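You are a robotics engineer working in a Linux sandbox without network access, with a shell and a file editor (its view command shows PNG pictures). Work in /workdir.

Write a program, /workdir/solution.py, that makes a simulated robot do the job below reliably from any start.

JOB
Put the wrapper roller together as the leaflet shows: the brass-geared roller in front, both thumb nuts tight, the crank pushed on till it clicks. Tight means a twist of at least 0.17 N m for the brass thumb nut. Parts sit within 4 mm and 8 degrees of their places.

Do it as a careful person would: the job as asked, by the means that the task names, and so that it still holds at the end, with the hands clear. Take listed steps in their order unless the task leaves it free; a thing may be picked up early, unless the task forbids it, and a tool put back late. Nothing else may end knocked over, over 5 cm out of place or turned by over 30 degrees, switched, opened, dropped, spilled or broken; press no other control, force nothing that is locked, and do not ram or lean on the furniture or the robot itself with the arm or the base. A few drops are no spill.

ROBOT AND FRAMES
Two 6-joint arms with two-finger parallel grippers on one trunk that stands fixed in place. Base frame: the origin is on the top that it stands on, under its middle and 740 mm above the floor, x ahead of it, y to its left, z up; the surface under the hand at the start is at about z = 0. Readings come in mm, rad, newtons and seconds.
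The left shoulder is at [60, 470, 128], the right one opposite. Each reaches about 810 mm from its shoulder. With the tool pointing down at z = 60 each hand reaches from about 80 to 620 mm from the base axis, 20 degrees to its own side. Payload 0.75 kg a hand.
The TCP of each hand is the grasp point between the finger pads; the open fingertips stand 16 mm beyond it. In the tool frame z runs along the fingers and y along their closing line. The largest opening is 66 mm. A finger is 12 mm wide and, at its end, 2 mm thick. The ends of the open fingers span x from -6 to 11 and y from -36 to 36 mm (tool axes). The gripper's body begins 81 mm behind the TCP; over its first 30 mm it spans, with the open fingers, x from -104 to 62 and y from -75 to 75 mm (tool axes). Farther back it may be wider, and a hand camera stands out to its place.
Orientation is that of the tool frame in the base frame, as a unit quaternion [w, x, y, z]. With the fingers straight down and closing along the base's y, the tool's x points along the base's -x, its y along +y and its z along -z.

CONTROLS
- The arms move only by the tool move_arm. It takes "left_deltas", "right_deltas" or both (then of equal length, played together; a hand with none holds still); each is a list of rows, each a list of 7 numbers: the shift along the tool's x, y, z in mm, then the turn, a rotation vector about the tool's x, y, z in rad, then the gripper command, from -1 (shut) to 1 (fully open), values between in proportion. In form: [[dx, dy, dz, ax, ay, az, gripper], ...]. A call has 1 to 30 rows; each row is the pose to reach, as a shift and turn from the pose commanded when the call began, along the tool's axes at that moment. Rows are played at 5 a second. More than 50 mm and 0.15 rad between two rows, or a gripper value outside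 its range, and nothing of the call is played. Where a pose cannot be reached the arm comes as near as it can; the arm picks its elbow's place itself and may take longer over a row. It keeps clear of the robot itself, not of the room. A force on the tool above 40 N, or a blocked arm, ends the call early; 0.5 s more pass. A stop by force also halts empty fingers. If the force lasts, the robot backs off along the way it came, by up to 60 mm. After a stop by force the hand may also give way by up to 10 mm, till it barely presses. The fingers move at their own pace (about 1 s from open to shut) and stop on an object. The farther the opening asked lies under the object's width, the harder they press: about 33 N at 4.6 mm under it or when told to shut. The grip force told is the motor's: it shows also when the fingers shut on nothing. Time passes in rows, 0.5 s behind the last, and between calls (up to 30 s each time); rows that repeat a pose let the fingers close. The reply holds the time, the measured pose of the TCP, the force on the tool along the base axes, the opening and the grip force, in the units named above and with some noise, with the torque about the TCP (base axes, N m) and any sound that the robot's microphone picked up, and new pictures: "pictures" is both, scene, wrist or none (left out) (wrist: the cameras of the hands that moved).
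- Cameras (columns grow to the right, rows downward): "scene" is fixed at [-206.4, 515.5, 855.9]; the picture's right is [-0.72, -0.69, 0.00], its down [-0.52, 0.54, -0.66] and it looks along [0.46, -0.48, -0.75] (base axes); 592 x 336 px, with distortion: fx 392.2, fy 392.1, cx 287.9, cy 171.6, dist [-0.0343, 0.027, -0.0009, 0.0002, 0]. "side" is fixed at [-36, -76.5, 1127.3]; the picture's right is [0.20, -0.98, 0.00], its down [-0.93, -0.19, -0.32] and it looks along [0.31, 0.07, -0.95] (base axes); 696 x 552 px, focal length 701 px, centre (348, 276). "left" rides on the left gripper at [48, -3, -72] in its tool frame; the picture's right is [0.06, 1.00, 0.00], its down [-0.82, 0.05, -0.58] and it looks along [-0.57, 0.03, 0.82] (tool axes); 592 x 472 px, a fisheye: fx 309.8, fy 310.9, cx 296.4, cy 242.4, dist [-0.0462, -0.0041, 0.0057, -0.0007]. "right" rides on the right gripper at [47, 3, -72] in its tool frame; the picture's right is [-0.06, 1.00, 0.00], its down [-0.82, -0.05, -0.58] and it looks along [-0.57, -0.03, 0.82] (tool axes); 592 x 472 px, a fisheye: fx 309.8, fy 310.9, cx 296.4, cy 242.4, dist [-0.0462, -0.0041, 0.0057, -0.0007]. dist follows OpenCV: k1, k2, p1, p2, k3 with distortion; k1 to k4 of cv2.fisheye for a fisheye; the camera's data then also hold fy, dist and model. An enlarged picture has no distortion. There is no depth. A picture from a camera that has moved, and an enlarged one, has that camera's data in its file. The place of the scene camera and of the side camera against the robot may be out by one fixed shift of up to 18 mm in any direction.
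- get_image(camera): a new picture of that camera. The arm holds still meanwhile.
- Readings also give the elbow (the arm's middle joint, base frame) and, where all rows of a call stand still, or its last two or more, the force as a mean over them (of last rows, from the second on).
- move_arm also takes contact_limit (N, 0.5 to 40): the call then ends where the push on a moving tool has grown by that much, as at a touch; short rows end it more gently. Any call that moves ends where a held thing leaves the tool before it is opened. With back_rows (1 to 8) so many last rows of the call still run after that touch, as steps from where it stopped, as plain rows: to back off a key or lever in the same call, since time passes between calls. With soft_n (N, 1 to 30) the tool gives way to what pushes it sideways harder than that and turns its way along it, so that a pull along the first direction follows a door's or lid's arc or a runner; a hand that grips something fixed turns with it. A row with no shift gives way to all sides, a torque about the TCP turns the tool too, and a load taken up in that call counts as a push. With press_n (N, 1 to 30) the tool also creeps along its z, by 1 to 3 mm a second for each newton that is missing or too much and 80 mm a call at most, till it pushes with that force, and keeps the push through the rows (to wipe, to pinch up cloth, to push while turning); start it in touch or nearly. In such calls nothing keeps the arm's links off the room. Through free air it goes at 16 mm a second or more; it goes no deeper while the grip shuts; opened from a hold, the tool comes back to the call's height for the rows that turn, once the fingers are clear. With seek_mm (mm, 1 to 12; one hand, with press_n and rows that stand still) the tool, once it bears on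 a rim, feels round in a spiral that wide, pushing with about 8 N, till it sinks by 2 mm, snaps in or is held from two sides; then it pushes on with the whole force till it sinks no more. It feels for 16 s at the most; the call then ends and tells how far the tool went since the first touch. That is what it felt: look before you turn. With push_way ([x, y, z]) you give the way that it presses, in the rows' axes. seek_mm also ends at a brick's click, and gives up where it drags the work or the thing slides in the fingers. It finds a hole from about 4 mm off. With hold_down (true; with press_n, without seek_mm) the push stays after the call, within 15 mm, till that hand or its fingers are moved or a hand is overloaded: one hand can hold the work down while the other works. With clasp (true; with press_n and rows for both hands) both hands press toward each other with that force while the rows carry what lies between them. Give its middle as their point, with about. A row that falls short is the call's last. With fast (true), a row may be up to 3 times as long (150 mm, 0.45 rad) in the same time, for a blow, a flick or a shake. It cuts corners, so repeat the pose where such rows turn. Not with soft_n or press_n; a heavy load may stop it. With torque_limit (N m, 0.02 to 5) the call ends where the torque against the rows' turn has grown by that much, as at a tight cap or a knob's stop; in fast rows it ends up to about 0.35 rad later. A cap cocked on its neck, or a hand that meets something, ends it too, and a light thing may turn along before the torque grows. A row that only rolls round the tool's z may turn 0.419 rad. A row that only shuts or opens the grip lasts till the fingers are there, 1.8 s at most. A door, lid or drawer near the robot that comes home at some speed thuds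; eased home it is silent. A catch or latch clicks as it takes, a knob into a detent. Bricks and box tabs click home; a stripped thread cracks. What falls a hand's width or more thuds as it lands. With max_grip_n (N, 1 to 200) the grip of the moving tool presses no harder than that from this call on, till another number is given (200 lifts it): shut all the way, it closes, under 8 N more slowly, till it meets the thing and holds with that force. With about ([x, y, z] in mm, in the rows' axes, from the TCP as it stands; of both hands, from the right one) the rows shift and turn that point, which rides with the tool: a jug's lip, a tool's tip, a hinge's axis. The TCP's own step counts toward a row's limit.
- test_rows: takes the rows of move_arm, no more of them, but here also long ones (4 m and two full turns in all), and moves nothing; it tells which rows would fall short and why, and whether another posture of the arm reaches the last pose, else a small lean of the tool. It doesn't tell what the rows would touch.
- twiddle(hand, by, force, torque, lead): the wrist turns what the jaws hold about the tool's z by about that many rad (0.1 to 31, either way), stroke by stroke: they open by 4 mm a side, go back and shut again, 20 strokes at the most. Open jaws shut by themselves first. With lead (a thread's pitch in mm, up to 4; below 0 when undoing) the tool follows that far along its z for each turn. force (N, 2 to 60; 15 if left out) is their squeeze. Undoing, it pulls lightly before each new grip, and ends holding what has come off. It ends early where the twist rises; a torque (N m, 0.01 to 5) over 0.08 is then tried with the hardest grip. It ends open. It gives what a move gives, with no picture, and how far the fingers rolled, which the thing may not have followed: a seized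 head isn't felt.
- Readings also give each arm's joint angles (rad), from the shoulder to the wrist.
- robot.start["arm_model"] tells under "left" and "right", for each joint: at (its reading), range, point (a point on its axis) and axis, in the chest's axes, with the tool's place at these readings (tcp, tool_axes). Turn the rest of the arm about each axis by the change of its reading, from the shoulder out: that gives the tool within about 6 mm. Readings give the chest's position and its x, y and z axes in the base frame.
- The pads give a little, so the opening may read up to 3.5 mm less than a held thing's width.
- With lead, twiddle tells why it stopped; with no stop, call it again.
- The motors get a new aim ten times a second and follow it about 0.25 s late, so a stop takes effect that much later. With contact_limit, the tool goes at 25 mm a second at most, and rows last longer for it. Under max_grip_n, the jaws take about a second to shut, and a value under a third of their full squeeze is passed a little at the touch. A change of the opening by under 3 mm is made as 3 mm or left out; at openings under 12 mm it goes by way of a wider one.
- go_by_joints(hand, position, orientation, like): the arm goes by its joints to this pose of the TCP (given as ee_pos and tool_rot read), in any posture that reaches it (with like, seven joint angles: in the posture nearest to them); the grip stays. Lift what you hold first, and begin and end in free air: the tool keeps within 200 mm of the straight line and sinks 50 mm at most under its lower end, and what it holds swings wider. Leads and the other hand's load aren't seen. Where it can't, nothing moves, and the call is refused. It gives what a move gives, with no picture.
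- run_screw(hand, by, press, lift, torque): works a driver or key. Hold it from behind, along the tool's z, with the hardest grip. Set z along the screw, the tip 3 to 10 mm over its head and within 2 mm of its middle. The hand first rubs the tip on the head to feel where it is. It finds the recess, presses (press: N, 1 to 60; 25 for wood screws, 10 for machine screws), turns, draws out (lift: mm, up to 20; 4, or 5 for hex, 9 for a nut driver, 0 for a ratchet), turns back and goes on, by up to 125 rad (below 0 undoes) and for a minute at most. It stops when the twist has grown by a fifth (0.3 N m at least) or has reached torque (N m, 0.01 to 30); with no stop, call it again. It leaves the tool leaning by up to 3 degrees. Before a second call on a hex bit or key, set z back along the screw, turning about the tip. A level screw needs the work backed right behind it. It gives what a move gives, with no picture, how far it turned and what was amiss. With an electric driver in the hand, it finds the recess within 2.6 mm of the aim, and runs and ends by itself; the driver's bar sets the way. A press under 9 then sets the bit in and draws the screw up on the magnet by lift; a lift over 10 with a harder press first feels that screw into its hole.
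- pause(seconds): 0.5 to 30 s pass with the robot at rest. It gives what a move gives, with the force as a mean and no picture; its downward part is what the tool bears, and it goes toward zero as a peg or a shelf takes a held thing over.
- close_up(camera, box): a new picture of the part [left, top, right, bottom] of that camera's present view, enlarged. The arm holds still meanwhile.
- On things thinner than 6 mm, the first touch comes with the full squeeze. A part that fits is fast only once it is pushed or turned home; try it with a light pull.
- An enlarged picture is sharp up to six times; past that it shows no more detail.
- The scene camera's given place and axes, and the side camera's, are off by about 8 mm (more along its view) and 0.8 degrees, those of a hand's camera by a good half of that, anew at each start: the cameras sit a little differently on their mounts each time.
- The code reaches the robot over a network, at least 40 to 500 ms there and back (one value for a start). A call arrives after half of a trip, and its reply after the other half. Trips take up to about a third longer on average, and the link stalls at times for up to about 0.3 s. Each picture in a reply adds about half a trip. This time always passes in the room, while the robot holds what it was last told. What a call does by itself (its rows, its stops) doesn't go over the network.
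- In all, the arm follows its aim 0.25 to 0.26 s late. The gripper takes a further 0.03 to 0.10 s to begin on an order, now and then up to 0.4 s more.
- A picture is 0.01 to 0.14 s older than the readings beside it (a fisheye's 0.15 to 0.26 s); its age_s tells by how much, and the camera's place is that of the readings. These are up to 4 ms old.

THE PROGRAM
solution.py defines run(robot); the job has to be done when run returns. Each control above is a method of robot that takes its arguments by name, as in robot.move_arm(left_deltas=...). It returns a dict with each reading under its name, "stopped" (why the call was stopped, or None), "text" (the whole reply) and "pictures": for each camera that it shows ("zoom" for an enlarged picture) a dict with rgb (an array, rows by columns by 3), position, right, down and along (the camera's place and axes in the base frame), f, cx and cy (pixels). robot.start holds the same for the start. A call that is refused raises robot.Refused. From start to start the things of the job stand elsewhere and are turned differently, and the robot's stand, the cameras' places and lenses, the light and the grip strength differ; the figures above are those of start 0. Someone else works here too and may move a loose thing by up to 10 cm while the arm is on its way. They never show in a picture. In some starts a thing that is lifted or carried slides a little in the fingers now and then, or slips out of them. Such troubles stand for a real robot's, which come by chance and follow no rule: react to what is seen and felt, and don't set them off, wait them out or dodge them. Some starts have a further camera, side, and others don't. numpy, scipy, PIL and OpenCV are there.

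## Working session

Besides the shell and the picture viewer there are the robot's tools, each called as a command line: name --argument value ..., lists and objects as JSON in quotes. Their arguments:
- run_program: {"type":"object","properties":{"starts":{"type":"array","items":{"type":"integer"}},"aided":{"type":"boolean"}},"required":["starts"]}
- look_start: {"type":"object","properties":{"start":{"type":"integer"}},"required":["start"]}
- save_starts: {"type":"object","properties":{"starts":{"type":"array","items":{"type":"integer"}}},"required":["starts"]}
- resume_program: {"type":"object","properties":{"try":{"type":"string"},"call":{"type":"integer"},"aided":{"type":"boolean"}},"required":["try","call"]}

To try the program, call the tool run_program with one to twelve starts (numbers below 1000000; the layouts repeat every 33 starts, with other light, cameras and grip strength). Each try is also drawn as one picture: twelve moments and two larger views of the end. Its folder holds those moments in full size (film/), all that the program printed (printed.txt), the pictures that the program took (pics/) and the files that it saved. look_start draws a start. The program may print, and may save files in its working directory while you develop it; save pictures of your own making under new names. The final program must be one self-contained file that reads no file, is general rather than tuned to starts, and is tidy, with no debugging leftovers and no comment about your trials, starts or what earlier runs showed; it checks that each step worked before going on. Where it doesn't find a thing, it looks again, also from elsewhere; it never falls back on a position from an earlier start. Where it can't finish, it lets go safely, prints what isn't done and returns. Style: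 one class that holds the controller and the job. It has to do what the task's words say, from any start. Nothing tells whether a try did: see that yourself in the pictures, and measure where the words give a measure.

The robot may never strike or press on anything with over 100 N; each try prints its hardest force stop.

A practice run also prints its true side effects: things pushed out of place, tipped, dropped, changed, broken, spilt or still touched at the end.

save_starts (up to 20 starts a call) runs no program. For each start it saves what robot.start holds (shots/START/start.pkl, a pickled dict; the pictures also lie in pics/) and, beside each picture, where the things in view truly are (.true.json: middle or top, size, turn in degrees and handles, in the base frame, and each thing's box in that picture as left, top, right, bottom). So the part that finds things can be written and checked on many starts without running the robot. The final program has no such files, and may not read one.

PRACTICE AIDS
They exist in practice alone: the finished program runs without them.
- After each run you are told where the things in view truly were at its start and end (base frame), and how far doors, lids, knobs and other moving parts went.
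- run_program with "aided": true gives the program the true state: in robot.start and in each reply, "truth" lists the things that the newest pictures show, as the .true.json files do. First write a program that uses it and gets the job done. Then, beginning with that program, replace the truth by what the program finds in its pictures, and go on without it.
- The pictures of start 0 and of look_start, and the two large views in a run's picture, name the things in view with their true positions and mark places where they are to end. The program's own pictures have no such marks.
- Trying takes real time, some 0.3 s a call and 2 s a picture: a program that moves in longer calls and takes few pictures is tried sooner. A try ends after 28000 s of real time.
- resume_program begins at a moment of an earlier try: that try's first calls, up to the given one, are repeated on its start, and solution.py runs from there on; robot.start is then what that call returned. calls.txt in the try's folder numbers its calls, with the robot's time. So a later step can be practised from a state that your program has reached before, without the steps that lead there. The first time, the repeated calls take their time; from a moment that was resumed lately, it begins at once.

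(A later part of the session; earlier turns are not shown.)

```bash
cd /workdir && cat src/g_handle.py; cat tools/harness.py
```

```text
    # ------------------------------------------------------------ watching a part

    def refit(self, views, thing, starts, doubt, good=0.8, reaches=(24, 12, 5, 3), spacing=5):
        """Fits a part alone from one start after another, till so good a share of its outline is found.

        Keeps the first result unless another is clearly better."""
        screens, tried = [self.frame] + [other for other in self.things if other is not thing], []
        for start in starts:
            thing.pose = start
            fit(views, [thing], [belief(thing, start, doubt)], reaches, screens, spacing)
            tried.append((thing.support + 0.07 * (not tried), thing.support, thing.detail, thing.count, thing.pose))
            if thing.support > good:
                break
        _, thing.support, thing.detail, thing.count, thing.pose = max(tried, key=lambda one: one[0])

    def inspect(self, thing, arms):
        """Looks at a part that isn't in a hand; False if it isn't about where it was thought to be."""
        views, before = self.look(*arms), thing.pose
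        self.study(views, learn=False)
        lying = lowest(thing.form, before) < BOARD_TOP + 4
        means, doubt = resting(thing.sort, before, self.board) if lying else ([before], spread(3, 4))
        self.refit(views, thing, [moved(mean, 6 * way) for way in (0 * X, X, -X, Y, -Y) for mean in means], doubt)
        if lying:
            self.refit(views, thing, *resting(thing.sort, thing.pose, self.board), reaches=(5, 3))
        self.study(views, [thing], [belief(thing, thing.pose, doubt)], (5, 3))
        if thing.support < 0.5:
            thing.pose = before
        return thing.support >= 0.5

    def check_hold(self, arm, watched=False):
        """Looks how the part sits in the fingers and where the hand is, with the other hand too if that watches."""
        views = self.look(arm, self.other(arm)) if watched else self.look(arm)
        hand, thing, to_part = views[0].carrier, arm.held, adjoint(inverse(arm.hold))
        self.check_grip(arm)
        doubt = to_part @ HOLD_DOUBT @ to_part.T
        thing.pose = hand.pose @ arm.hold
        self.study(views, learn=False)
        self.refit(views, thing, [hand.pose @ step(slide) @ arm.hold for slide in SLIDES], doubt)
        self.study(views, [thing], [belief(thing, arm.hold, doubt, hand)], (5, 3))
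        self.log('  hold', twist_of(inverse(hand.pose) @ thing.pose @ inverse(arm.hold)), arm.gap, 'at', inverse(self.frame.pose) @ thing.pose @ pose(thing.form.centre), self.true(thing.sort.name) if watched else '')  # DEV
        if thing.support > 0.4:
            arm.hold = inverse(hand.pose) @ thing.pose

    def post_lookout(self, arm, tools):
        """Sends the other hand to where it best sees the held part at the last of these poses; False if there is no place."""
        partner, form, place = self.other(arm), arm.held.form, tools[-1] @ arm.hold
        busy = [body for tool in tools for body in self.bodies(arm, tool, WIDEST) + link_bodies(arm.hand, self.reach(arm, tool))]
        screens = [SimpleNamespace(form=one, pose=there) for one, there in self.obstacles() + hand_bodies(tools[-1], arm.gap)]
        part, centre = SimpleNamespace(form=form, pose=place), apply(place, form.centre)
        x, y, _ = centre - SHOULDER[partner.hand]
        scale, options = np.repeat((1, form.radius), 3), []
        partner.opening = WIDEST
        for turned, lean, roll, distance in itertools.product((0, 25, -25, 50, -50), (25, 45, 65), (0, 140, -140), (260, 320, 380)):
            tool = aimed(pointing(np.arctan2(y, x) / DEG + turned, lean, roll), centre, distance)
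            q = readings_for(partner, tool)
            if q is None or self.room_for(partner, q, self.obstacles()) < 19:
                continue
            if clearance(hand_bodies(tool, WIDEST) + link_bodies(partner.hand, q), busy, 45) < 45:
                continue
            view = SimpleNamespace(**{**vars(partner.view), 'carrier': SimpleNamespace(pose=tool),
                                      'blinds': hand_bodies(pose(), WIDEST)[:4]})
            edges = visible_edges(view, part, screens, 5)
            slopes = edge_slopes(edges, part)[edges.free] / scale
            doubt = np.trace(np.linalg.inv(slopes.T @ slopes + np.eye(6)))
            options.append((doubt + (strain(q) + abs(roll) / 300) / 10, q))
        if options:
            self.log('  lookout', len(options), min(o[0] for o in options))  # DEV
            self.travel(partner, min(options, key=lambda option: option[0])[1])
        return bool(options)

    def forget(self, thing):
        """Strikes a part off what is known; the search for it begins where it last was."""
        self.things = [other for other in self.things if other is not thing]
        self.last_place = apply(thing.pose, thing.form.centre)

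    def locate(self, sort):
        """A part of a sort that is still to be mounted; looks for one near by and then all over if none is known."""
        for attempt in range(4):
            loose = [thing for thing in self.things if thing.sort is sort and thing.seat is None]
            if loose:
                return max(loose, key=lambda thing: thing.pose[2, 3] > 60)
            if attempt == 0 and self.last_place is not None:
                middle, arm = self.last_place[:2], self.arms[int(self.last_place[1] < 0)]
                x, y = middle - SHOULDER[arm.hand][:2]
                views = [self.overlook(arm, middle, np.arctan2(y, x) / DEG + turned) for turned in (-35, 35)]
                bounds = middle - 190, middle + 190
            elif attempt < 3:
                views, bounds = self.survey(25 * attempt - 25), TABLE
            self.last_place, views = None, [view for view in views if view]
            for view in views:
                self.study([view], reaches=(20, 10, 5, 3))
            if views and attempt < 3:
                self.take_stock(views, bounds)
        raise RuntimeError(f'no {sort.name} was found')

    # ------------------------------------------------------------ handling a part

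    def hover(self, arm, tool, thing):
        """The farthest of some poses behind a tool pose that is in reach and clear."""
        obstacles = self.obstacles([thing])
        for back in (55, 42):
            q = readings_for(arm, tool @ pose(-Z * back))
            if q is not None and self.room_for(arm, q, obstacles) > 8:
                return tool @ pose(-Z * back)
        return tool @ pose(-Z * BACK)

    def take(self, thing):
        """Picks a part up, unless a close look shows it so far off that it needs a new plan."""
        thing.origin = thing.pose
        plan = self.plan(thing, functools.partial(self.choose, thing))
        if plan is None:
            self.forget(thing)
            raise RuntimeError(f'no hand can take the {thing.sort.name}')
        arm, hold = plan.arm, plan.hold
        self.log('PLAN', thing.sort.name, thing.pose, plan.arm.hand, plan.cost, 'open', plan.opening, 'to', plan.leave.target.place, plan.leave.drop, plan.leave.opening)  # DEV
        self.park(self.other(arm))
        arm.opening = plan.opening
        self.travel(arm, self.reach(arm, self.hover(arm, thing.pose @ hold.tool, thing)))
        if not self.inspect(thing, [arm]):
            self.forget(thing)
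            raise RuntimeError(f'the {thing.sort.name} is not where it was')
        self.log('  seen', twist_of(inverse(thing.origin) @ thing.pose))  # DEV
        if apart(thing.origin, thing.pose) > 7:
            return
        tool = thing.pose @ hold.tool
        self.settle(arm, tool @ pose(-Z * 24), tool[:3, 2], 1.3)
        if self.advance(arm, tool, np.inf, 13, 6) > 4:
            self.forget(thing)
            raise RuntimeError(f'the fingers did not get round the {thing.sort.name}')
        self.log('  at grasp', twist_of(inverse(tool) @ self.tool(arm)))  # DEV
        self.set_fingers(arm, 0)
        self.log('  shut', twist_of(inverse(tool) @ self.tool(arm)), arm.gap)  # DEV
        if abs(arm.gap - hold.width + 1) > 5 or arm.gap < 0.7:
            self.set_fingers(arm, plan.opening)
            self.forget(thing)
            raise RuntimeError(f'the fingers did not shut on the {thing.sort.name}')
        reached = inverse(tool) @ self.tool(arm)
        arm.held, arm.width, arm.tries = thing, hold.width, 0
        arm.hold = inverse(hold.tool @ step(twist_of(reached) * (1, 0, 1, 0, 1, 0)))
        self.line(arm, moved(tool, LIFT * Z), 0.3, learn=0.7)
        self.check_grip(arm)

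    @staticmethod
    def check_grip(arm):
        if arm.held and arm.gap < 0.7:
            raise RuntimeError(f'the {arm.held.sort.name} has left the fingers')

    def tool_for(self, arm, target, offset):
        """The tool's pose with the part that it holds at an offset from a target."""
        place = target.place if target.seat is None else self.frame.pose @ target.seat @ arm.held.sort.poise
        return moved(place, offset) @ inverse(arm.hold)

    def align(self, arm, target, offset, way, watched):
        """Brings the held part to an offset from a target, by sight."""
        form = arm.held.form
        for _ in range(3):
            self.check_hold(arm, watched)
            tool, points = self.tool_for(arm, target, offset), apply(arm.hold, 0.7 * box(*zip(form.low, form.high)))
            far = apart(self.tool(arm), tool)
            off = self.settle(arm, tool, way, 2.0 if target.seat is None else arm.held.sort.slack, points)
            self.log('  align', far, off)  # DEV
            if far < 4:
                break
        if off > 4:
            raise RuntimeError(f'the {arm.held.sort.name} could not be brought in line')

    def advance(self, arm, tool, enough, stride=5.0, lag=7.5):
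        """Goes on in short steps, keeping what the hand holds on its line, till it is at a pose or stays behind by lag.

        Where it is held up more than enough mm short of there, it feels about sideways. Tells how far short it ends."""
        start, point = true_tool(arm, arm.goal), apply(arm.hold, arm.held.form.centre) if arm.held else np.zeros(3)
        length, way = np.linalg.norm(tool[:3, 3] - start[:3, 3]), unit(tool[:3, 3] - start[:3, 3])
        sideways, feeling = along_z(tool[:3, 3], way)[:3, :2], list(FEELING)
        gone, trim, aside = 0.0, np.zeros(2), np.zeros(2)
        while True:
            short = (tool[:3, 3] - self.tool(arm)[:3, 3]) @ way
            held_up = short - (length - gone) > lag
            if short < 1 or held_up and (short < enough or not feeling):
                return short
            miss = (apply(self.tool(arm), point) - apply(between(start, tool, min(gone / length, 1)), point)) @ sideways - aside
            if np.linalg.norm(miss) > 5.5:
                raise RuntimeError(f'the {arm.hand} hand was pushed aside')
            trim = np.clip(trim - 0.5 * miss * (np.linalg.norm(miss) > 0.4), -3, 3)
            if held_up:
                aside = feeling.pop(0)
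            else:
                gone += np.clip(short - 0.5, 1.5, stride)
            shift = way * max(gone - length, 0) + sideways @ (trim + aside)
            self.line(arm, moved(between(start, tool, min(gone / length, 1)), shift))
            self.check_grip(arm)
            self.log('    step', length - gone, self.tool(arm)[:3, 3] - true_tool(arm, arm.goal)[:3, 3] + sideways @ (trim + aside), sideways @ trim, self.reply[arm.hand + '_ft_force'])  # DEV

    def release(self, arm, opening):
        """Opens the fingers and draws them off the part."""
        thing, tool = arm.held, self.tool(arm)
        if apart(true_tool(arm, arm.goal), tool) > 2.5:
            self.relax(arm)
        thing.pose, arm.held = tool @ arm.hold, None
        self.set_fingers(arm, opening)
        self.line(arm, self.hover(arm, tool, thing), 0.3)

    def deliver(self, arm):
        """Takes the held part to its target, lets go of it there and looks how it lies."""
        thing, hold = arm.held, SimpleNamespace(tool=inverse(arm.hold), width=arm.width)
        leave = self.plan(thing, functools.partial(self.delivery, arm, hold), arm.tries < 4)
        if leave is None:
            raise RuntimeError(f'there is no place for the {thing.sort.name}')
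        target, way = leave.target, -unit(leave.target.route[-1])
        self.log('DELIVER', thing.sort.name, arm.hand, leave.cost, 'to', target.place, leave.drop, leave.opening)  # DEV
        arm.tries += 1
        tools = [self.tool_for(arm, target, offset) for offset in target.route]
        if apart(self.tool(arm), tools[0]) > 15:
            self.park(self.other(arm))
        self.travel(arm, self.reach(arm, tools[0]))
        end = self.tool_for(arm, target, -way * leave.drop)
        watched = self.post_lookout(arm, [end, end @ pose(-Z * 55), *tools])
        arm.way_out = list(tools[:1])
        for k, offset in enumerate(target.route):
            if k and self.advance(arm, self.tool_for(arm, target, offset), 4, 8) > 4:
                raise RuntimeError(f'the {thing.sort.name} was held up on its way')
            self.align(arm, target, offset, way, watched)
            arm.way_out.insert(0, self.tool(arm))
        if thing.sort is CRANK and target.seat is not None:  # DEV
            self.crank_test(arm, target)  # DEV
        enough = np.inf if target.seat is None else max(4, target.drop - leave.drop)
        short = self.advance(arm, self.tool_for(arm, target, -way * (leave.drop or -1)), enough)
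        self.log('  short', short, self.true(thing.sort.name))  # DEV
        if short > enough:
            raise RuntimeError(f'the {thing.sort.name} did not go in')
        arm.way_out = []
        self.frame.covariance = self.frame.covariance + FRAME_DOUBT * (target.seat is not None)
        self.release(arm, leave.opening)
        self.set_fingers(arm, WIDEST)
        if target.seat is not None:
            self.confirm(thing, target.seat, arm, watched)
        elif not self.inspect(thing, self.arms if watched else [arm]):
            self.forget(thing)

    def in_seat(self, thing, seat, arms):
        """Whether pictures show a part in a seat about as well as anywhere near it; leaves it where they show it best."""
        views, sort = self.look(*arms), thing.sort
        self.study(views, learn=False)
        place, way = self.frame.pose @ seat, self.frame.pose[:3, :3] @ unit(sort.route[-1])
        self.refit(views, thing, [moved(place, way * rise) for rise in (0, 6, 12, 20, 28)], spread(3, 4), good=1)
        free, free_pose = thing.support, thing.pose
        self.refit(views, thing, [place], SEAT_DOUBT, reaches=(8, 5, 3))
        self.log('  left at', sort.name, 'free', free, inverse(self.frame.pose) @ free_pose, 'seat', thing.support, thing.count, inverse(self.frame.pose) @ thing.pose, self.true(sort.name))  # DEV
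        if thing.support < free - 0.12 or not seated(sort, place, thing.pose):
            thing.support, thing.pose = free, free_pose
        self.study(views, [thing], [belief(thing, thing.pose, spread(0.2, 0.1))], (3,))
        return thing.support > 0.5 and seated(sort, place, thing.pose)

    def confirm(self, thing, seat, arm, watched):
        """Looks, if need be from two heights, whether a part that was let go is in its seat, and notes that."""
        arms = [arm, self.other(arm)] if watched else [arm]
        thing.seat = None
        if not self.in_seat(thing, seat, arms):
            self.follow(arm, [self.raised(arm, arm.q, 60)], 0.6)
            if not self.in_seat(thing, seat, arms):
                if thing.support < 0.5:
                    self.forget(thing)
                raise RuntimeError(f'the {thing.sort.name} is not in its seat')
        thing.seat = inverse(self.frame.pose) @ thing.pose

    # ------------------------------------------------------------ the nuts

    def wrench(self, seat):
        """The hand for turning a nut down into a seat, and its pose on the frame: as upright as the reach allows, wound back."""
        middle = apply(self.frame.pose @ seat, 11 * Z)
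        for lean, arm in itertools.product(range(12), self.arms[::1 if middle[1] > 0 else -1]):
            x, y, _ = middle - SHOULDER[arm.hand]
            tool = pose(middle, pointing(np.arctan2(y, x) / DEG, lean)) @ pose(-9 * Z)
            q = readings_for(arm, tool)
            if q is not None and readings_for(arm, tool @ pose(-Z * 18)) is not None:
                q[5] = -SIGN[arm.hand] * WOUND_BACK
                return arm, inverse(self.frame.pose) @ true_tool(arm, q)
        raise RuntimeError('no hand reaches the nut')

    def tighten(self, nut):
        """Turns a nut down in long strokes till it is snug; it is tight once it then stands a short stroke with a proof twist."""
        stud = min(NUT.seats, key=lambda seat: np.linalg.norm(seat[:3, 3] - nut.seat[:3, 3]))
        seat = moved(stud, -Z * THREAD)
        arm, hold = self.wrench(seat)
        self.park(self.other(arm))
        arm.opening = 46
        self.travel(arm, self.reach(arm, self.frame.pose @ hold @ pose(-Z * 14)))
        self.study(self.look(arm))
        snug, proofs = False, itertools.chain(PROOFS, itertools.repeat(PROOFS[-1]))
        for stroke in range(20):
            tool = self.frame.pose @ hold @ pose(axes=turn(Z * 0.12 * (stroke % 3)))
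            self.roll(arm, SIGN[arm.hand] * (self.reach(arm, tool)[5] - arm.goal[5]))
            if apart(self.tool(arm), tool) > 2.5:
                self.settle(arm, tool, tool[:3, 2], 1.0, tries=4)
                self.relax(arm)
            self.set_fingers(arm, 0)
            if abs(arm.gap - 22) < 3 and snug:
                nut.tight, snug = self.roll(arm, 0.6, 0.12, torque_limit=next(proofs)), False
            elif abs(arm.gap - 22) < 3:
                snug = self.roll(arm, STROKE, 0.25, torque_limit=SNUG)
            astray = abs(arm.gap - 22) > 3 or apart(self.tool(arm), tool, 0) > 7
            self.set_fingers(arm, 40)
            if nut.tight or astray:
                break
        self.frame.covariance = self.frame.covariance + FRAME_DOUBT
        self.follow(arm, [self.raised(arm, arm.q, 15), self.raised(arm, arm.q, 50)], 0.4)
        self.set_fingers(arm, WIDEST)
        if not nut.tight:
            raise RuntimeError('a nut did not get tight')
        nut.tight = False
        self.confirm(nut, seat, arm, False)
        nut.tight = True

    # ------------------------------------------------------------ the job

    def recover(self):
        """After a step that failed: takes note of what has left the fingers and gets the hands into free air."""
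        self.frame.covariance = self.frame.covariance + FRAME_DOUBT
        for arm in self.arms:
            if arm.held and arm.gap < 0.7:
                arm.held.pose = self.tool(arm) @ arm.hold
                self.forget(arm.held)
                arm.held = None
            way_out, arm.way_out = arm.way_out, []
            if not way_out and not arm.held and self.room_for(arm, arm.q, self.obstacles()) < 5:
                way_out = [self.tool(arm) @ pose(-Z * BACK)]
            for tool in way_out:
                if readings_for(arm, tool) is not None:
                    self.line(arm, tool, 0.3)
            for _ in range(5):
                if self.room_for(arm, arm.q, self.obstacles()) < 3:
                    self.follow(arm, [self.raised(arm, arm.q, 25)], 0.3)

    def slack_nuts(self):
        return [thing for thing in self.things if thing.sort is NUT and thing.seat is not None and not thing.tight]

    def done(self, sort):
        seats_taken = sum(thing.sort is sort and thing.seat is not None for thing in self.things)
        return seats_taken == len(sort.seats) and not (sort is NUT and self.slack_nuts())

    def mount(self, sort):
        """Gets all parts of a sort into their seats, going on from however things stand after a mishap."""
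        failures, trouble = 0, None
        while not self.done(sort):
            try:
                if trouble:
                    trouble = None
                    self.recover()
                arm = next((arm for arm in self.arms if arm.held), None)
                self.mark('step ' + sort.name)  # DEV
                if arm:
                    self.deliver(arm)
                elif self.slack_nuts():
                    self.tighten(self.slack_nuts()[0])
                else:
                    self.take(self.locate(sort))
            except RuntimeError as error:
                self.log('TROUBLE', error)  # DEV
                failures, trouble = failures + 1, error
                if failures > PATIENCE:
                    raise
"""dev harness: logs, checkpoints"""
import sys,time,pickle,traceback
sys.path.insert(0,'/workdir/tools')
import lib
from lib import *
def fmt(a):
    if isinstance(a,(float,np.floating)): return '%.2f'%a
    if isinstance(a,np.ndarray) and a.shape==(6,): return '['+' '.join('%.1f'%x for x in a*[1,1,1,57.3,57.3,57.3])+']'
    if isinstance(a,np.ndarray) and a.shape==(4,4): return fmt(twist_of(a))
    if isinstance(a,(list,tuple,np.ndarray)): return '['+' '.join(fmt(x) for x in a)+']'
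    return str(a)
class Spy:
    def __init__(s,robot): s.r=robot; s.n=0; s.pics=0; s.truth=robot.start.get('truth'); s.start=robot.start; s.Refused=robot.Refused; s.time=0; s.last=None
    def __getattr__(s,name):
        f=getattr(s.r,name)
        def call(**kw):
            s.n+=1; r=f(**kw); s.time=r.get('time_s',s.time); s.last=r
            if r.get('pictures'): s.pics+=1
            if r.get('truth'): s.truth=r['truth']
            return r
        return call
class Dev(WrapperRollerJob):
    def __init__(s,robot):
        s.out=open('log.txt','w',buffering=1); s.traces=[]; s.snaps=[]; s.t0=time.time()
        super().__init__(Spy(robot))
    def log(s,*a): print('%4d %4.0f'%(s.robot.n,s.robot.time),*map(fmt,a),file=s.out)
    def trace(s,arm,learn): s.traces.append(dict(n=s.robot.n,hand=arm.hand,goal=arm.goal,q=arm.q,cmd=arm.command,learn=learn,sag=arm.sag,ways=arm.ways,held=arm.held.sort.name if arm.held else None,force=s.reply[arm.hand+'_ft_force']))
    def keep(s,v):
        v.n=s.robot.n; cv2.imwrite('look%04d.png'%v.n,v.rgb[...,::-1])
    def snap(s,views,things,expected):
        th=[s.frame,s.board,*things]
        s.log('  study',' '.join('%s%d %s'%(v.carrier.arm.hand[0],v.n,fmt(twist_of(inverse(e)@v.carrier.pose))) for v,e in zip(views,expected)),' '.join('%s:%.2f/%d'%(t.sort.name[:5] if hasattr(t,'sort') else 'fb'[t is s.board],getattr(t,'support',0),getattr(t,'count',0)) for t in th))
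        for view,e in zip(views,expected):
            p=s.other(view.carrier.arm)
            s.snaps.append(dict(n=view.n,view={k:v for k,v in vars(view).items() if k not in('rgb','soft','blinds','carrier','shows')},carrier=view.carrier.pose,q=view.carrier.q,gap=view.carrier.gap,hand=view.carrier.arm.hand,expected=e,partner=(p.hand,p.q,s.tool(p),p.gap),
            things=[(t.sort.name if hasattr(t,'sort') else 'board',t.pose) for t in th],screens=[(t.sort.name,t.pose) for t in s.things if not any(t is o for o in things)]))
    def true(s,name):
        """true place of things of that name, in the true frame's axes"""
        T=s.robot.truth or []; fr=[t for t in T if 'frame' in t['name']]
        if not fr: return None
        R=turn(Z*(fr[0]['yaw']+90)*DEG); o=np.array(fr[0]['centre'])-R@(0,14,77)
        return ' '.join('T%s yaw %d tilt %d'%(np.round(R.T@(np.array(t['centre'])-o)).astype(int).tolist(),t['yaw'],t['tilt']) for t in T if name.split()[0] in t['name'].split())+' frame %s %d'%(fr[0]['centre'][:2],fr[0]['yaw'])
    def mark(s,name):
        s.log('MARK',name)
        def th(t): return dict(sort=t.sort.name,pose=t.pose,seat=t.seat,**{k:v for k,v in vars(t).items() if k in('tight','done','tries','origin')})
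        idx=lambda t:None if t is None else [k for k,o in enumerate(s.things) if o is t][0]
        st=dict(things=[th(t) for t in s.things],frame=s.frame.pose,fcov=s.frame.covariance,board=s.board.pose,arms=[{**vars(a),'held':idx(a.held),'view':NS(**{**vars(a.view),'soft':None,'blinds':(),'carrier':None})} for a in s.arms],n=s.robot.n,time=s.robot.time,name=name)
        pickle.dump(st,open('mark_%04d.pkl'%s.robot.n,'wb'))
    def resume(s):
        """restores the state saved at the moment robot.start is from"""
        st0=s.robot.start
        if st0['time_s']<1: return False
        for f in sorted(glob.glob('/workdir/runs/*/mark_*.pkl'))[::-1]:
            st=pickle.load(open(f,'rb'))
            if abs(st['time']-st0['time_s'])<0.6 and all(np.abs(a['read'][:3,3]-st0[a['hand']+'_ee_pos']).max()<1.5 for a in st['arms']): break
        else: raise Exception('no mark for %s'%st0['time_s'])
        K={k.name:k for k in LEAFLET_ORDER}
        s.things=[NS(**{'tight':False,'origin':t['pose'],**t,'sort':K[t['sort']],'form':K[t['sort']].form}) for t in st['things']]
        s.frame=NS(form=FRAME,pose=st['frame'],covariance=st['fcov'],support=0,count=0); s.board=NS(form=BOARD,pose=st['board'],support=0,count=0)
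        s.arms=[NS(**{**a,'held':None if a['held'] is None else s.things[a['held']]}) for a in st['arms']]
        s.robot.n=st['n']; s.robot.time=st['time']; s.note(st0); s.log('resumed',f,st['name']); return True
    def save(s):
        pickle.dump(dict(traces=s.traces,snaps=s.snaps),open('dev.pkl','wb'))
        print('calls',s.robot.n,'pics',s.robot.pics,'real %.0f cpu %.0f'%(time.time()-s.t0,time.process_time()))
```

```bash
cd /workdir && cat src/c_vision.py src/c_wsearch.py
```

```text
# ---------------------------------------------------------------- pictures

def ramp(value, low, high):
    return np.clip((value - low) / (high - low), 0, 1)


def likeness(colour, rgb):
    """How well pixels suit a part's colour, from 0 to 1."""
    r, g, b = np.moveaxis(np.asarray(rgb, np.float32), -1, 0)
    top = np.maximum(np.maximum(r, g), b)
    if colour == 'red':
        return ramp((r - np.maximum(g, b)) / (r + 12), 0.17, 0.33) * ramp((g - b) / (r + 12), 0.36, 0.22)
    if colour == 'blue':
        return ramp((b - r) / (b + 12), 0.27, 0.42) * ramp((b - g) / (b + 12), 0.05, 0.15)
    if colour == 'yellow':
        return ramp((np.minimum(r, g) - b) / (top + 12), 0.27, 0.42)
    if colour == 'green':
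        return ramp((g - np.maximum(r, b)) / (g + 12), 0.05, 0.13) * ramp(b / (g + 1), 0.3, 0.45)
    if colour == 'pale':
        return ramp((top - np.minimum(np.minimum(r, g), b)) / (top + 12), 0.33, 0.2)
    if colour == 'dark':
        return ramp(top, 90, 55) * ramp(top - np.minimum(np.minimum(r, g), b), 30, 15)
    return np.ones_like(r)


def pixels(view, points):
    """Where points in the camera's own axes show in its picture."""
    x, y, z = np.moveaxis(points, -1, 0)
    k = view.dist
    if view.model == 'fisheye':
        radius = np.hypot(x, y) + 1e-9
        angle = np.arctan2(radius, z)
        scale = angle * np.polyval([k[3], k[2], k[1], k[0], 1], np.minimum(angle, 1.6) ** 2) / radius
        x, y = x * scale, y * scale
    else:
        x, y = x / np.maximum(z, 1e-3), y / np.maximum(z, 1e-3)
        if view.model == 'radial':
            rr = np.minimum(x * x + y * y, 2)
            scale = np.polyval([k[4], k[1], k[0], 1], rr)
            x, y = (x * scale + 2 * k[2] * x * y + k[3] * (rr + 2 * x * x),
                    y * scale + 2 * k[3] * x * y + k[2] * (rr + 2 * y * y))
    return np.stack([view.f * x + view.cx - 0.5, view.fy * y + view.cy - 0.5], axis=-1)


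def in_picture(view, spots, margin=2):
    rows, columns = view.rgb.shape[:2]
    inside = np.all((spots > margin) & (spots < np.array([columns, rows]) - 1 - margin), axis=-1)
    if view.model == 'fisheye':
        inside &= np.hypot(spots[..., 0] - view.cx, spots[..., 1] - view.cy) < 1.02 * view.f
    return inside


def sample(image, spots):
    spots = np.clip(spots, -1e4, 1e4).astype(np.float32)
    return cv2.remap(image, spots[..., 0], spots[..., 1], cv2.INTER_LINEAR, borderMode=cv2.BORDER_REPLICATE)


def camera_in(picture):
    axes = np.c_[picture['right'], picture['down'], picture['along']]
    return pose(picture['position'], Rotation.from_matrix(axes).as_matrix())


def make_view(picture, carrier, mount=np.eye(4), blinds=()):
    """A picture from a camera that sits at mount on carrier; blinds are (shape, pose on the carrier) pairs."""
    rgb = np.asarray(picture['rgb'])
    return SimpleNamespace(rgb=rgb, soft=cv2.GaussianBlur(rgb.astype(np.float32), (0, 0), 0.7), f=picture['f'],
                           fy=picture.get('fy', picture['f']), cx=picture['cx'], cy=picture['cy'],
                           model=picture.get('model'), dist=picture.get('dist'), carrier=carrier, mount=mount,
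                           blinds=blinds, shows=None)


def camera_of(view):
    return view.carrier.pose @ view.mount


def hit_distance(view, rays, things, blinds=True):
    """How far each ray from the camera gets before it meets one of the things or the camera's own hand."""
    eye = camera_of(view)[:3, 3]
    placed = [(thing.form, thing.pose) for thing in things]
    placed += [(form, view.carrier.pose @ place) for form, place in view.blinds if blinds]
    distance = np.full(len(rays), np.inf)
    for form, place in placed:
        distance = np.minimum(distance, first_hit(form, apply(inverse(place), eye), rays @ place[:3, :3]))
    return distance


def visible_edges(view, thing, others, spacing):
    """The edge points of a thing that a view should show, about spacing pixels apart."""
    form, camera = thing.form, camera_of(view)
    eye = apply(inverse(thing.pose), camera[:3, 3])
    distance = np.linalg.norm(form.points - eye, axis=1)
    rays = (form.points - eye) / distance[:, None]
    front_one, front_two = np.sum(form.one * rays, axis=1) < 0, np.sum(form.two * rays, axis=1) < 0
    outline = front_one != front_two
    across = np.cross(rays, form.along)
    seen_length = np.linalg.norm(across, axis=1) * form.length * view.f / distance
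    keep = np.where(form.smooth, outline, front_one | front_two) & (form.rank * spacing < seen_length)
    across = unit(across) * np.where(np.sum(across * (form.one + form.two), axis=1) < 0, -1, 1)[:, None]
    rays, across = rays @ thing.pose[:3, :3].T, across @ thing.pose[:3, :3].T
    keep[keep] = in_picture(view, pixels(view, rays[keep] @ camera[:3, :3]))
    keep[keep] = hit_distance(view, rays[keep], [thing] + others) > distance[keep] - 0.6
    index = np.flatnonzero(keep)
    beside = unit(rays[index] + across[index] * 3 / view.f)
    free = outline[index] & np.isinf(hit_distance(view, beside, [thing], blinds=False))
    return SimpleNamespace(view=view, thing=thing, index=index, rays=rays[index], across=across[index],
                           distance=distance[index], free=free)


def find_edges(edges, reach):
    """Adds to each edge point the best few steps in colour within reach pixels across it."""
    view, axes = edges.view, camera_of(edges.view)[:3, :3]
    offsets = np.arange(-reach - 3, reach + 4.0)
    rays = (edges.rays[:, None] + edges.across[:, None] * offsets[:, None] / view.f) @ axes
    sideways = (np.cross(edges.rays, edges.across) @ axes)[:, None] * 1.2 / view.f
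    spots = pixels(view, rays)
    colours = (sample(view.soft, spots) + sample(view.soft, pixels(view, rays + sideways))
               + sample(view.soft, pixels(view, rays - sideways))) / 3
    change = colours[:, 2:] - colours[:, :-2]
    grey = change.mean(axis=2, keepdims=True)
    change = np.sqrt(grey[..., 0] ** 2 + 3 * np.sum((change - grey) ** 2, axis=2))
    before, here, after = change[:, 1:-3], change[:, 2:-2], change[:, 3:-1]
    contrast = here / (2.5 + 0.04 * colours[:, 3:-3].mean(axis=2))
    weight = ramp(contrast, 0.6, 3) * (here >= before) * (here > after) * in_picture(view, spots[:, 3:-3])
    colour = edges.thing.form.colour
    like = likeness(colour or 'pale', colours)
    inner, outer = np.maximum(like[:, 1:-5], like[:, :-6]), np.minimum(like[:, 5:-1], like[:, 6:])
    if colour in (None, 'pale'):
        weight *= (inner if colour else 1) * (1 - 0.6 * outer)
    else:
        weight *= inner * np.where(edges.free[:, None], 1 - 0.9 * outer, 0.6)
    fine = 0.5 * (before - after) / np.minimum(before - 2 * here + after, -1e-6)
    best = np.argsort(-weight * (1 - 0.3 * np.abs(offsets[3:-3]) / reach), axis=1)[:, :5]
    edges.weight = np.take_along_axis(weight, best, axis=1)
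    edges.offset = np.take_along_axis(offsets[3:-3] + np.clip(fine, -0.5, 0.5), best, axis=1)


def edge_slopes(edges, holder):
    """How far each edge point moves across itself, in pixels, as if it rode on a holder that takes a small step."""
    points = camera_of(edges.view)[:3, 3] + edges.rays * edges.distance[:, None]
    across = edges.across @ holder.pose[:3, :3]
    lever = np.cross(apply(inverse(holder.pose), points), across)
    return np.c_[across, lever] * (edges.view.f / edges.distance)[:, None]


def belief(holder, mean, covariance, base=None):
    """What is known of a pose beforehand; with base, of the pose as seen from that other holder."""
    return SimpleNamespace(holder=holder, mean=mean, weight=np.linalg.inv(covariance), base=base)


def fit(views, things, beliefs, reaches=(12, 5, 3), screens=(), spacing=5):
    """Moves every holder that has a belief till the things' edges lie on those in the pictures.

    Leaves with each holder its covariance and what the pictures alone tell of it, and with each thing
    its support and its detail: the shares of its outline and of its other edges that were found. The long flanks of
    a roller mirror their surroundings and count for little."""
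    holders = list({id(b.holder): b.holder for b in beliefs}.values())
    slot = {id(h): slice(6 * k, 6 * k + 6) for k, h in enumerate(holders)}
    size = 6 * len(holders)
    for reach in reaches:
        known, pull = np.zeros((size, size)), np.zeros(size)
        for b in beliefs:
            seen = b.holder.pose if b.base is None else inverse(b.base.pose) @ b.holder.pose
            slope = np.zeros((6, size))
            slope[:, slot[id(b.holder)]] = np.eye(6)
            if id(b.base) in slot:
                slope[:, slot[id(b.base)]] = -adjoint(inverse(seen))
            known += slope.T @ b.weight @ slope
            pull -= slope.T @ b.weight @ twist_of(inverse(b.mean) @ seen)
        sets = []
        for view, thing in ((view, thing) for view in views for thing in view.shows or things):
            others = [other for other in (*(view.shows or things), *screens) if other is not thing]
            edges = visible_edges(view, thing, others, spacing)
            if len(edges.index):
                find_edges(edges, reach)
                edges.slope = np.zeros((len(edges.index), size))
                for holder, sign in ((thing, 1), (view.carrier, -1)):
                    if id(holder) in slot:
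                        edges.slope[:, slot[id(holder)]] += sign * edge_slopes(edges, holder)
                edges.noise = np.hypot(0.5, 0.25 * view.f / edges.distance)
                sets.append(edges)
        change, told = np.linalg.solve(known, pull), np.zeros((size, size))
        if sets:
            slope, offset, weight, noise = (np.concatenate([getattr(e, name) for e in sets])
                                            for name in ('slope', 'offset', 'weight', 'noise'))
            change = np.zeros(size)
            for blur in np.geomspace(reach / 2, max(reach / 8, 0.5), 10):
                width = np.hypot(blur, noise)
                vote = weight * np.exp(-0.5 * ((offset - (slope @ change)[:, None]) / width[:, None]) ** 2)
                vote /= vote.sum(axis=1, keepdims=True) + 0.15
                firmness = 0.25 / (noise ** 2 + 0.2 * blur ** 2)
                told = (slope.T * vote.sum(axis=1) * firmness) @ slope
                change = np.linalg.solve(known + told, pull + slope.T @ ((vote * offset).sum(axis=1) * firmness))
        for holder in holders:
            holder.pose = holder.pose @ step(change[slot[id(holder)]])
    covariance = np.linalg.inv(known + told)
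    for holder in holders:
        holder.covariance = covariance[slot[id(holder)], slot[id(holder)]]
    for thing in things:
        outline, worth, inner = [], [], []
        for e in sets:
            if e.thing is thing:
                miss = np.abs(e.offset - (e.slope @ change)[:, None]) / (1 + e.noise[:, None])
                e.found = np.max((miss < 1) * np.minimum(1, 3 * e.weight), axis=1)
                outline += list(e.found[e.free])
                worth += list(thing.form.worth[e.index[e.free]])
                inner += list(e.found[~e.free])
        thing.count, thing.support = len(outline), np.dot(outline, worth) / (sum(worth) + 3)
        thing.detail = (sum(inner) + 3) / (len(inner) + 4)
    return sets




# ---------------------------------------------------------------- searching the table for a part

CELL, LEVEL, BEARINGS = 2.5, 4.0, 8


def ground(board, points, margin=0):
    """Height of the table or the board under points, as if the board were larger by margin."""
    inside = apply(inverse(board.pose), points)[..., :2]
    return BOARD_TOP * np.all((inside > BOARD.low[:2] - margin) & (inside < BOARD.high[:2] + margin), axis=-1)


def free_range(view, screens):
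    """For every fourth pixel of a fisheye picture, how far one sees before the hand or a screen is in the way."""
    rows, columns = view.rgb.shape[:2]
    x, y = np.meshgrid((np.arange(0, columns, 4) + 0.5 - view.cx) / view.f, (np.arange(0, rows, 4) + 0.5 - view.cy) / view.fy)
    angles = np.linspace(0, 1.55, 60)
    radius = np.hypot(x, y) + 1e-9
    angle = np.interp(radius, angles * np.polyval([*view.dist[3::-1], 1], angles ** 2), angles)
    rays = np.dstack([x * np.sin(angle) / radius, y * np.sin(angle) / radius, np.cos(angle)]).reshape(-1, 3)
    distance = hit_distance(view, rays @ camera_of(view)[:3, :3].T, screens).reshape(x.shape)
    return cv2.erode(np.minimum(distance, 2000).astype(np.float32), np.ones((3, 3)))


def search_area(views, board, low, high, screens=()):
    """A grid on the table that the pictures get laid onto, level by level."""
    grid = np.stack(np.meshgrid(np.arange(low[0], high[0], CELL), np.arange(low[1], high[1], CELL), 0.0, indexing='ij'), -1)
    grid = grid[:, :, 0]
    grid[..., 2] = BOARD_TOP if board is None else cv2.blur(ground(board, grid), (17, 17))
    return SimpleNamespace(views=views, ranges=[free_range(view, screens) for view in views], grid=grid, layers={})


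def layer(area, level):
    """Maps of one level over the grid: edges by their bearing, and colours; means over the pictures that see there."""
    if level not in area.layers:
        maps, total = {}, np.full(area.grid.shape[:2], 0.03, np.float32)
        for view, free in zip(area.views, area.ranges):
            points = area.grid + Z * level * LEVEL
            local = apply(inverse(camera_of(view)), points)
            spots, distance = pixels(view, local), np.linalg.norm(local, axis=-1)
            steep = (camera_of(view)[2, 3] - points[..., 2]) / distance
            seen = in_picture(view, spots, 4) & (distance < sample(free, spots / 4))
            weight = (seen * ramp(steep, 0.5, 0.9) * (300 / np.maximum(distance, 200)) ** 2).astype(np.float32)
            flat = sample(view.soft, spots)
            grey = flat.mean(axis=2, keepdims=True)
            channels = np.dstack([grey, 1.7 * (flat - grey)])
            dx, dy = (cv2.Sobel(channels, cv2.CV_32F, *order) / 4 for order in ((0, 1), (1, 0)))
            cosine, sine = np.sum(dx * dx - dy * dy, axis=2), np.sum(2 * dx * dy, axis=2)
            energy = np.hypot(cosine, sine) + 1e-6
            strength = ramp(np.sqrt(energy) / (2.5 + 0.04 * grey[..., 0]), 0.7, 3.5)
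            for k in range(BEARINGS):
                agree = (cosine * np.cos(2 * np.pi * k / BEARINGS) + sine * np.sin(2 * np.pi * k / BEARINGS)) / energy
                maps[k] = maps.get(k, 0.01) + weight * (strength * np.maximum(agree, 0) ** 3).astype(np.float32)
            for colour in ('red', 'blue', 'yellow', 'pale', 'dark'):
                maps[colour] = maps.get(colour, 0.01) + weight * likeness(colour, flat)
            total += weight
        area.layers[level] = {key: np.pad((value / total * 250).astype(np.uint8), 70) for key, value in maps.items()}
    return area.layers[level]


def template(sort, rest):
    """What shows of a resting part from above: points on its upper edges with their bearings, and points by colour."""
    above = make_view(dict(rgb=np.zeros((400, 400, 3)), f=3000, cx=200, cy=200),
                      SimpleNamespace(pose=pose(3000 * Z, turn(np.pi * X))))
    edges = visible_edges(above, SimpleNamespace(form=sort.form, pose=rest), [], sort.form.radius / 12 + 2)
    upper = np.maximum(sort.form.one[edges.index] @ rest[2, :3], sort.form.two[edges.index] @ rest[2, :3]) > 0.05
    upper &= np.abs(sort.form.along[edges.index] @ rest[2, :3]) < 0.9
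    lines = np.c_[apply(rest, sort.form.points[edges.index]), np.arctan2(edges.across[:, 1], edges.across[:, 0])][upper]
    corners = apply(rest, sort.form.corners)
    targets = np.random.default_rng(0).uniform(corners.min(axis=0), corners.max(axis=0), (1500, 3))
    eye = apply(inverse(rest), 3000 * Z)
    rays = unit(apply(inverse(rest), targets) - eye)
    distance = first_hit(sort.form, eye, rays)
    hits = eye + rays[np.isfinite(distance)] * (distance[np.isfinite(distance), None] + 0.1)
    solid = np.maximum.reduceat(hits @ sort.form.planes[:, :3].T + sort.form.planes[:, 3], sort.form.starts, axis=1).argmin(axis=1)
    tint = np.array(sort.tints, object)[solid]
    return lines, {colour: hits[tint == colour][:24] for colour in set(tint) if colour}


def matches(area, sort):
    """The resting poses at which a part's edges and colours suit the maps best, as (score, pose) pairs."""
    rows, columns = area.grid.shape[:2]

    def mean_at(points, keys):
        total = np.zeros((rows, columns), np.uint16)
        for (x, y, z), key in zip(points, keys):
            i, j = 70 + round(x / CELL), 70 + round(y / CELL)
            total += layer(area, round(z / LEVEL))[key][i:i + rows, j:j + columns]
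        return total.astype(np.float32) / (250 * len(points))

    found = []
    for rest in sort.rests:
        lines, tints = template(sort, rest)
        repeats = sum(abs((rest @ flip @ inverse(rest))[2, 2] - 1) < 1e-6 for flip in sort.alike)
        span = 2 * np.pi / repeats
        yaws = np.linspace(0, span, int(np.ceil(span * np.hypot(lines[:, 0], lines[:, 1]).max() / 5)), endpoint=False)
        best, best_yaw = np.zeros((rows, columns), np.float32), np.zeros((rows, columns))
        for yaw in yaws:
            bearings = np.round((lines[:, 3] + yaw) * BEARINGS / np.pi).astype(int) % BEARINGS
            score = mean_at(lines[:, :3] @ turn(Z * yaw).T, bearings)
            for colour, points in tints.items():
                score *= np.sqrt(mean_at(apply(pose(axes=turn(Z * yaw)) @ rest, points), [colour] * len(points)))
            best_yaw[score > best] = yaw
            best = np.maximum(best, score)
        peaks = np.argwhere((best == cv2.dilate(best, np.ones((9, 9)))) & (best > 0.2))
        found += [(best[i, j], pose(area.grid[i, j], turn(Z * best_yaw[i, j])) @ rest) for i, j in peaks]
    return sorted(found, key=lambda match: -match[0])[:40]


def resting(sort, place, board):
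    """The one or two ways in which a part comes to rest near place, the more level first, and their covariance."""
    centre = apply(place, sort.form.centre)
    ups = np.array([(rest @ flip)[2, :3] for rest in sort.rests for flip in sort.alike]) @ place[:3, :3].T
    up, found = ups[ups[:, 2].argmax()], {}
    for margin in (-3, 3):
        axes = turn(unit(np.cross(up, Z)) * np.arccos(min(up[2], 1))) @ place[:3, :3]
        for _ in range(3):
            points = (sort.feet - sort.form.centre) @ axes.T
            height, a, b = linprog(X, -np.c_[np.ones(len(points)), points[:, :2]],
                                   points[:, 2] - ground(board, points + centre, margin),
                                   bounds=[(0, None), (-0.15, 0.15), (-0.15, 0.15)]).x
            axes = turn((b, -a, 0)) @ axes
        found[round(height)] = pose((*centre[:2], height), axes) @ pose(-sort.form.centre)
    to_part = adjoint(inverse(place) @ pose(centre))
    return sorted(found.values(), key=lambda one: -(one @ inverse(place))[2, :3] @ up), to_part @ spread((4, 4, 0.8), (1.2, 1.2, 6)) @ to_part.T


def overlaps(form, place, others):
    """Whether, seen from above, the inner part of a convex shape covers that of one of the others."""
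    for other, there in others:
        for (one, here), (two, where) in itertools.permutations([(form, place), (other, there)]):
            points = apply(here, one.centre + np.vstack([(one.corners - one.centre) * share for share in (0, 0.35, 0.7)]))
            points[:, 2] = min(apply(where, two.centre)[2], apply(here, one.centre)[2] + 15)
            if depth_in(two, apply(inverse(where), points)).max() > 1:
                return True
    return False


def tint_share(views, thing, screens=()):
    """How well the pictures show a part's colours where its upper side is thought to be."""
    centred = moved(thing.pose, -thing.pose[:3, 3])
    shares = []
    for colour, points in template(thing.sort, centred)[1].items():
        points, votes = apply(thing.pose, points), [np.array([0.5])]
        for view in views:
            local = apply(inverse(camera_of(view)), points)
            spots = pixels(view, local)
            reach = hit_distance(view, unit(local) @ camera_of(view)[:3, :3].T, [thing, *screens])
            seen = in_picture(view, spots) & (reach > np.linalg.norm(local, axis=1) - 1.5)
            votes.append(likeness(colour, sample(view.soft, spots[None])[0])[seen])
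        shares.append(np.concatenate(votes).mean())
    return min(shares, default=1.0)
```

```bash
cd /workdir && ls; ls v | head -40; ls start0/pics; cat shots/0/pics/000_side.true.json 2>/dev/null | head -c 3500; ls runs | tail -8
```

```text
pics
runs
shots
solution.py
src
start0
tools
v
a.png
all_12091650.py
all_243b2aca.py
all_3338971.py
all_3d57d3ba.py
all_55004f31.py
all_5cd5f89.py
all_6170aa80.py
all_625487b3.py
all_6d59907b.py
all_77dcf9be.py
all_79501598.py
all_7c804377.py
all_7d7f104c.py
all_7f5652c.py
all_7f5c39d.py
all_94f778f3.py
all_9bdde395.py
all_b2104e11.py
all_c8775ccf.py
all_dba008f7.py
all_e230d348.py
all_e273eec5.py
all_e7308252.py
all_f8f51a1f.py
b.png
c.png
m.png
m1.png
m2.png
000_left.json
000_left.png
000_right.json
000_right.png
000_scene.json
000_scene.png
000_side.json
000_side.png
{"time_s": 0.0, "things": [{"name": "steel flour pan", "centre": [225.0, 285.0, 18.0], "size": [152.0, 100.0, 20.0], "yaw": -153.0, "tilt": 5, "foot_top_z": [0.0, 35.0], "handles": [[203.0, 328.0, 20.0]], "box": [126, 242, 205, 344]}, {"name": "white wiper bar", "centre": [515.0, -290.0, 23.0], "size": [204.0, 8.0, 30.0], "yaw": -90.0, "tilt": 0, "foot_top_z": [8.0, 38.0], "box": [476, 182, 600, 215]}, {"name": "drive roller", "centre": [490.0, 281.0, 25.0], "size": [30.0, 30.0, 239.0], "yaw": 0.0, "tilt": 90, "foot_top_z": [8.0, 42.0], "box": [141, 129, 277, 166]}, {"name": "blue bearing block", "centre": [294.0, 120.0, 23.0], "size": [20.0, 92.0, 29.0], "yaw": -177.0, "tilt": 0, "foot_top_z": [8.0, 37.0], "box": [243, 260, 301, 282]}, {"name": "white wiper bar", "centre": [558.0, -355.0, 4.0], "size": [204.0, 8.0, 30.0], "yaw": 87.0, "tilt": 90, "foot_top_z": [0.0, 8.0], "box": [515, 166, 635, 209]}, {"name": "idler roller", "centre": [420.0, 292.0, 25.0], "size":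 [30.0, 30.0, 217.0], "yaw": 0.0, "tilt": 90, "foot_top_z": [8.0, 42.0], "box": [129, 164, 255, 202]}, {"name": "blue bearing block", "centre": [225.0, 32.0, 19.0], "size": [20.0, 92.0, 29.0], "yaw": 83.0, "tilt": 15, "foot_top_z": [-7.0, 45.0], "box": [299, 294, 329, 352]}, {"name": "yellow hopper", "centre": [179.0, -300.0, 26.0], "size": [153.0, 94.0, 44.0], "yaw": -51.0, "tilt": 5, "foot_top_z": [0.0, 52.0], "handles": [[226.0, -359.0, 40.0]], "box": [458, 374, 564, 443]}, {"name": "grey gear guard", "centre": [375.0, -195.0, 58.0], "size": [24.0, 84.0, 100.0], "yaw": -90.0, "tilt": 0, "foot_top_z": [8.0, 108.0], "box": [463, 219, 489, 271]}, {"name": "brass thumb nut", "centre": [275.0, -85.0, 17.0], "size": [24.0, 22.0, 18.0], "yaw": -90.0, "tilt": 0, "foot_top_z": [8.0, 26.0], "box": [385, 300, 400, 316]}, {"name": "brass thumb nut", "centre": [269.0, -139.0, 17.0], "size": [24.0, 22.0, 18.0], "yaw": -77.0, "tilt": 0, "foot_top_z": [8.0, 26.0], "box": [417, 310, 432, 326]}, {"name": "crank", "centre": [400.0, -317.0, 19.0], "size": [78.0, 22.0, 85.0], "yaw": 0.0, "tilt": 90, "foot_top_z": [8.0, 30.0], "box": [515, 241, 573, 285]}, {"name": "red roller frame", "centre": [415.0, 14.0, 77.0], "size": [248.0, 130.0, 138.0], "yaw": -90.0, "tilt": 0, "foot_top_z": [8.0, 146.0], "box": [271, 154, 429, 269]}, {"name": "green drying board", "centre": [385.0, 0.0, 11.0], "size": [840.0, 310.0, 22.0], "yaw": -90.0, "tilt": 0, "foot_top_z": [0.0, 22.0], "box": [92, 124, 611, 376]}, {"name": "wrapper roller leaflet", "centre": [640.0, 68.0, 133.0], "size": [420.0, 193.0, 265.0], "yaw": -90.0, "tilt": 0, "foot_top_z": [0.0, 265.0], "box": [218, 0, 492, 173]}]}028_start2
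028_start9
029_start0
029_start2
029_start7
029_start8
030_start7
031_start7
```

View /workdir/start0/pics/000_side.png

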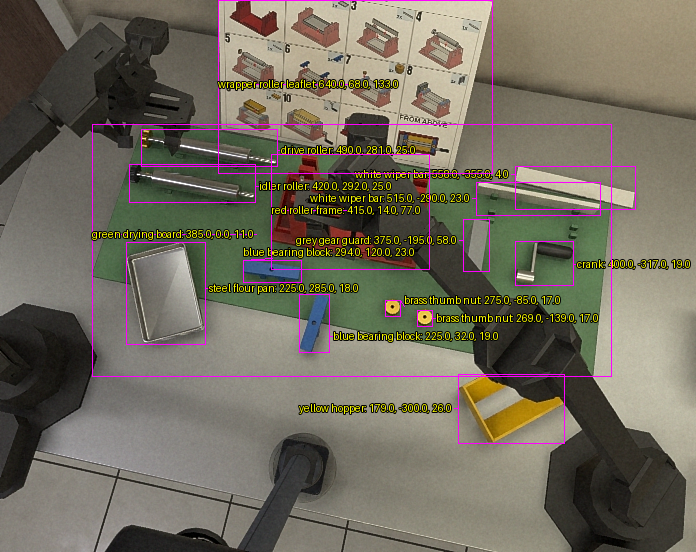

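```bash
cd /workdir && ls pics | head -20; ls runs; ls runs/001*/ runs/002*/ runs/002*/pics 2>/dev/null | head -60; ls v | grep png
```

```text
002_start1
005_start0
006_start1
007_start1
008_start23
009_start10
009_start2
009_start4
010_start4
011_start4
012_start0
012_start25
012_start5
012_start9
013_start0
014_start0
015_start0
016_start5
017_start5
018_start5
019_start5
020_start12
020_start5
021_start12
021_start5
022_start12
022_start5
023_start12
023_start5
024_start12
024_start3
025_start3
026_start3
027_start3
028_start0
028_start1
028_start2
028_start9
029_start0
029_start2
029_start7
029_start8
030_start7
031_start7
runs/002_start1/:
pics

runs/002_start1/pics:
000_left.json
000_left.png
000_right.json
000_right.png
000_scene.json
000_scene.png
000_side.json
000_side.png
a.png
b.png
c.png
m.png
m1.png
m2.png
```

```bash
cd /workdir && ls runs/005_start0 runs/005_start0/pics runs/006_start1/pics runs/007_start1/pics | head -150
```

```text
runs/005_start0:
calls.txt
film
film.png
pics
printed.txt
solution.py

runs/005_start0/pics:
000_left.json
000_left.png
000_right.json
000_right.png
000_scene.json
000_scene.png
000_side.json
000_side.png
001_right.json
001_right.png
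001_scene.json
001_scene.png
002_zoom.json
002_zoom.png
003_zoom.json
003_zoom.png
004_zoom.json
004_zoom.png
005_zoom.json
005_zoom.png
006_zoom.json
006_zoom.png
007_zoom.json
007_zoom.png
008_zoom.json
008_zoom.png

runs/006_start1/pics:
000_left.json
000_left.png
000_right.json
000_right.png
000_scene.json
000_scene.png
000_side.json
000_side.png
006_left.json
006_left.png
007_zoom.json
007_zoom.png
012_left.json
012_left.png
013_zoom.json
013_zoom.png
017_left.json
017_left.png
018_zoom.json
018_zoom.png
023_left.json
023_left.png
024_zoom.json
024_zoom.png
029_left.json
029_left.png
030_zoom.json
030_zoom.png
035_left.json
035_left.png
036_zoom.json
036_zoom.png
041_left.json
041_left.png
042_zoom.json
042_zoom.png
049_right.json
049_right.png
050_zoom.json
050_zoom.png
055_right.json
055_right.png
056_zoom.json
056_zoom.png
060_right.json
060_right.png
061_zoom.json
061_zoom.png
066_right.json
066_right.png
067_zoom.json
067_zoom.png
072_right.json
072_right.png
073_zoom.json
073_zoom.png
078_right.json
078_right.png
079_zoom.json
079_zoom.png

runs/007_start1/pics:
000_left.json
000_left.png
000_right.json
000_right.png
000_scene.json
000_scene.png
000_side.json
000_side.png
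006_left.json
006_left.png
007_zoom.json
007_zoom.png
012_left.json
012_left.png
013_zoom.json
013_zoom.png
018_left.json
018_left.png
019_zoom.json
019_zoom.png
024_left.json
024_left.png
025_zoom.json
025_zoom.png
030_left.json
030_left.png
031_zoom.json
031_zoom.png
036_left.json
036_left.png
037_zoom.json
037_zoom.png
042_left.json
042_left.png
043_zoom.json
043_zoom.png
049_right.json
049_right.png
050_zoom.json
050_zoom.png
055_right.json
055_right.png
056_zoom.json
056_zoom.png
061_right.json
061_right.png
062_zoom.json
062_zoom.png
067_right.json
067_right.png
068_zoom.json
```

```bash
cd /workdir && python3 -c "
import cv2,numpy as np
ims=[cv2.resize(cv2.imread('runs/005_start0/pics/%03d_zoom.png'%n),(500,400)) for n in range(2,9)]
ims.append(ims[0]*0)
cv2.imwrite('v/a.png',np.vstack([np.hstack(ims[:4]),np.hstack(ims[4:])]))
"
```

```text
(no output)
```

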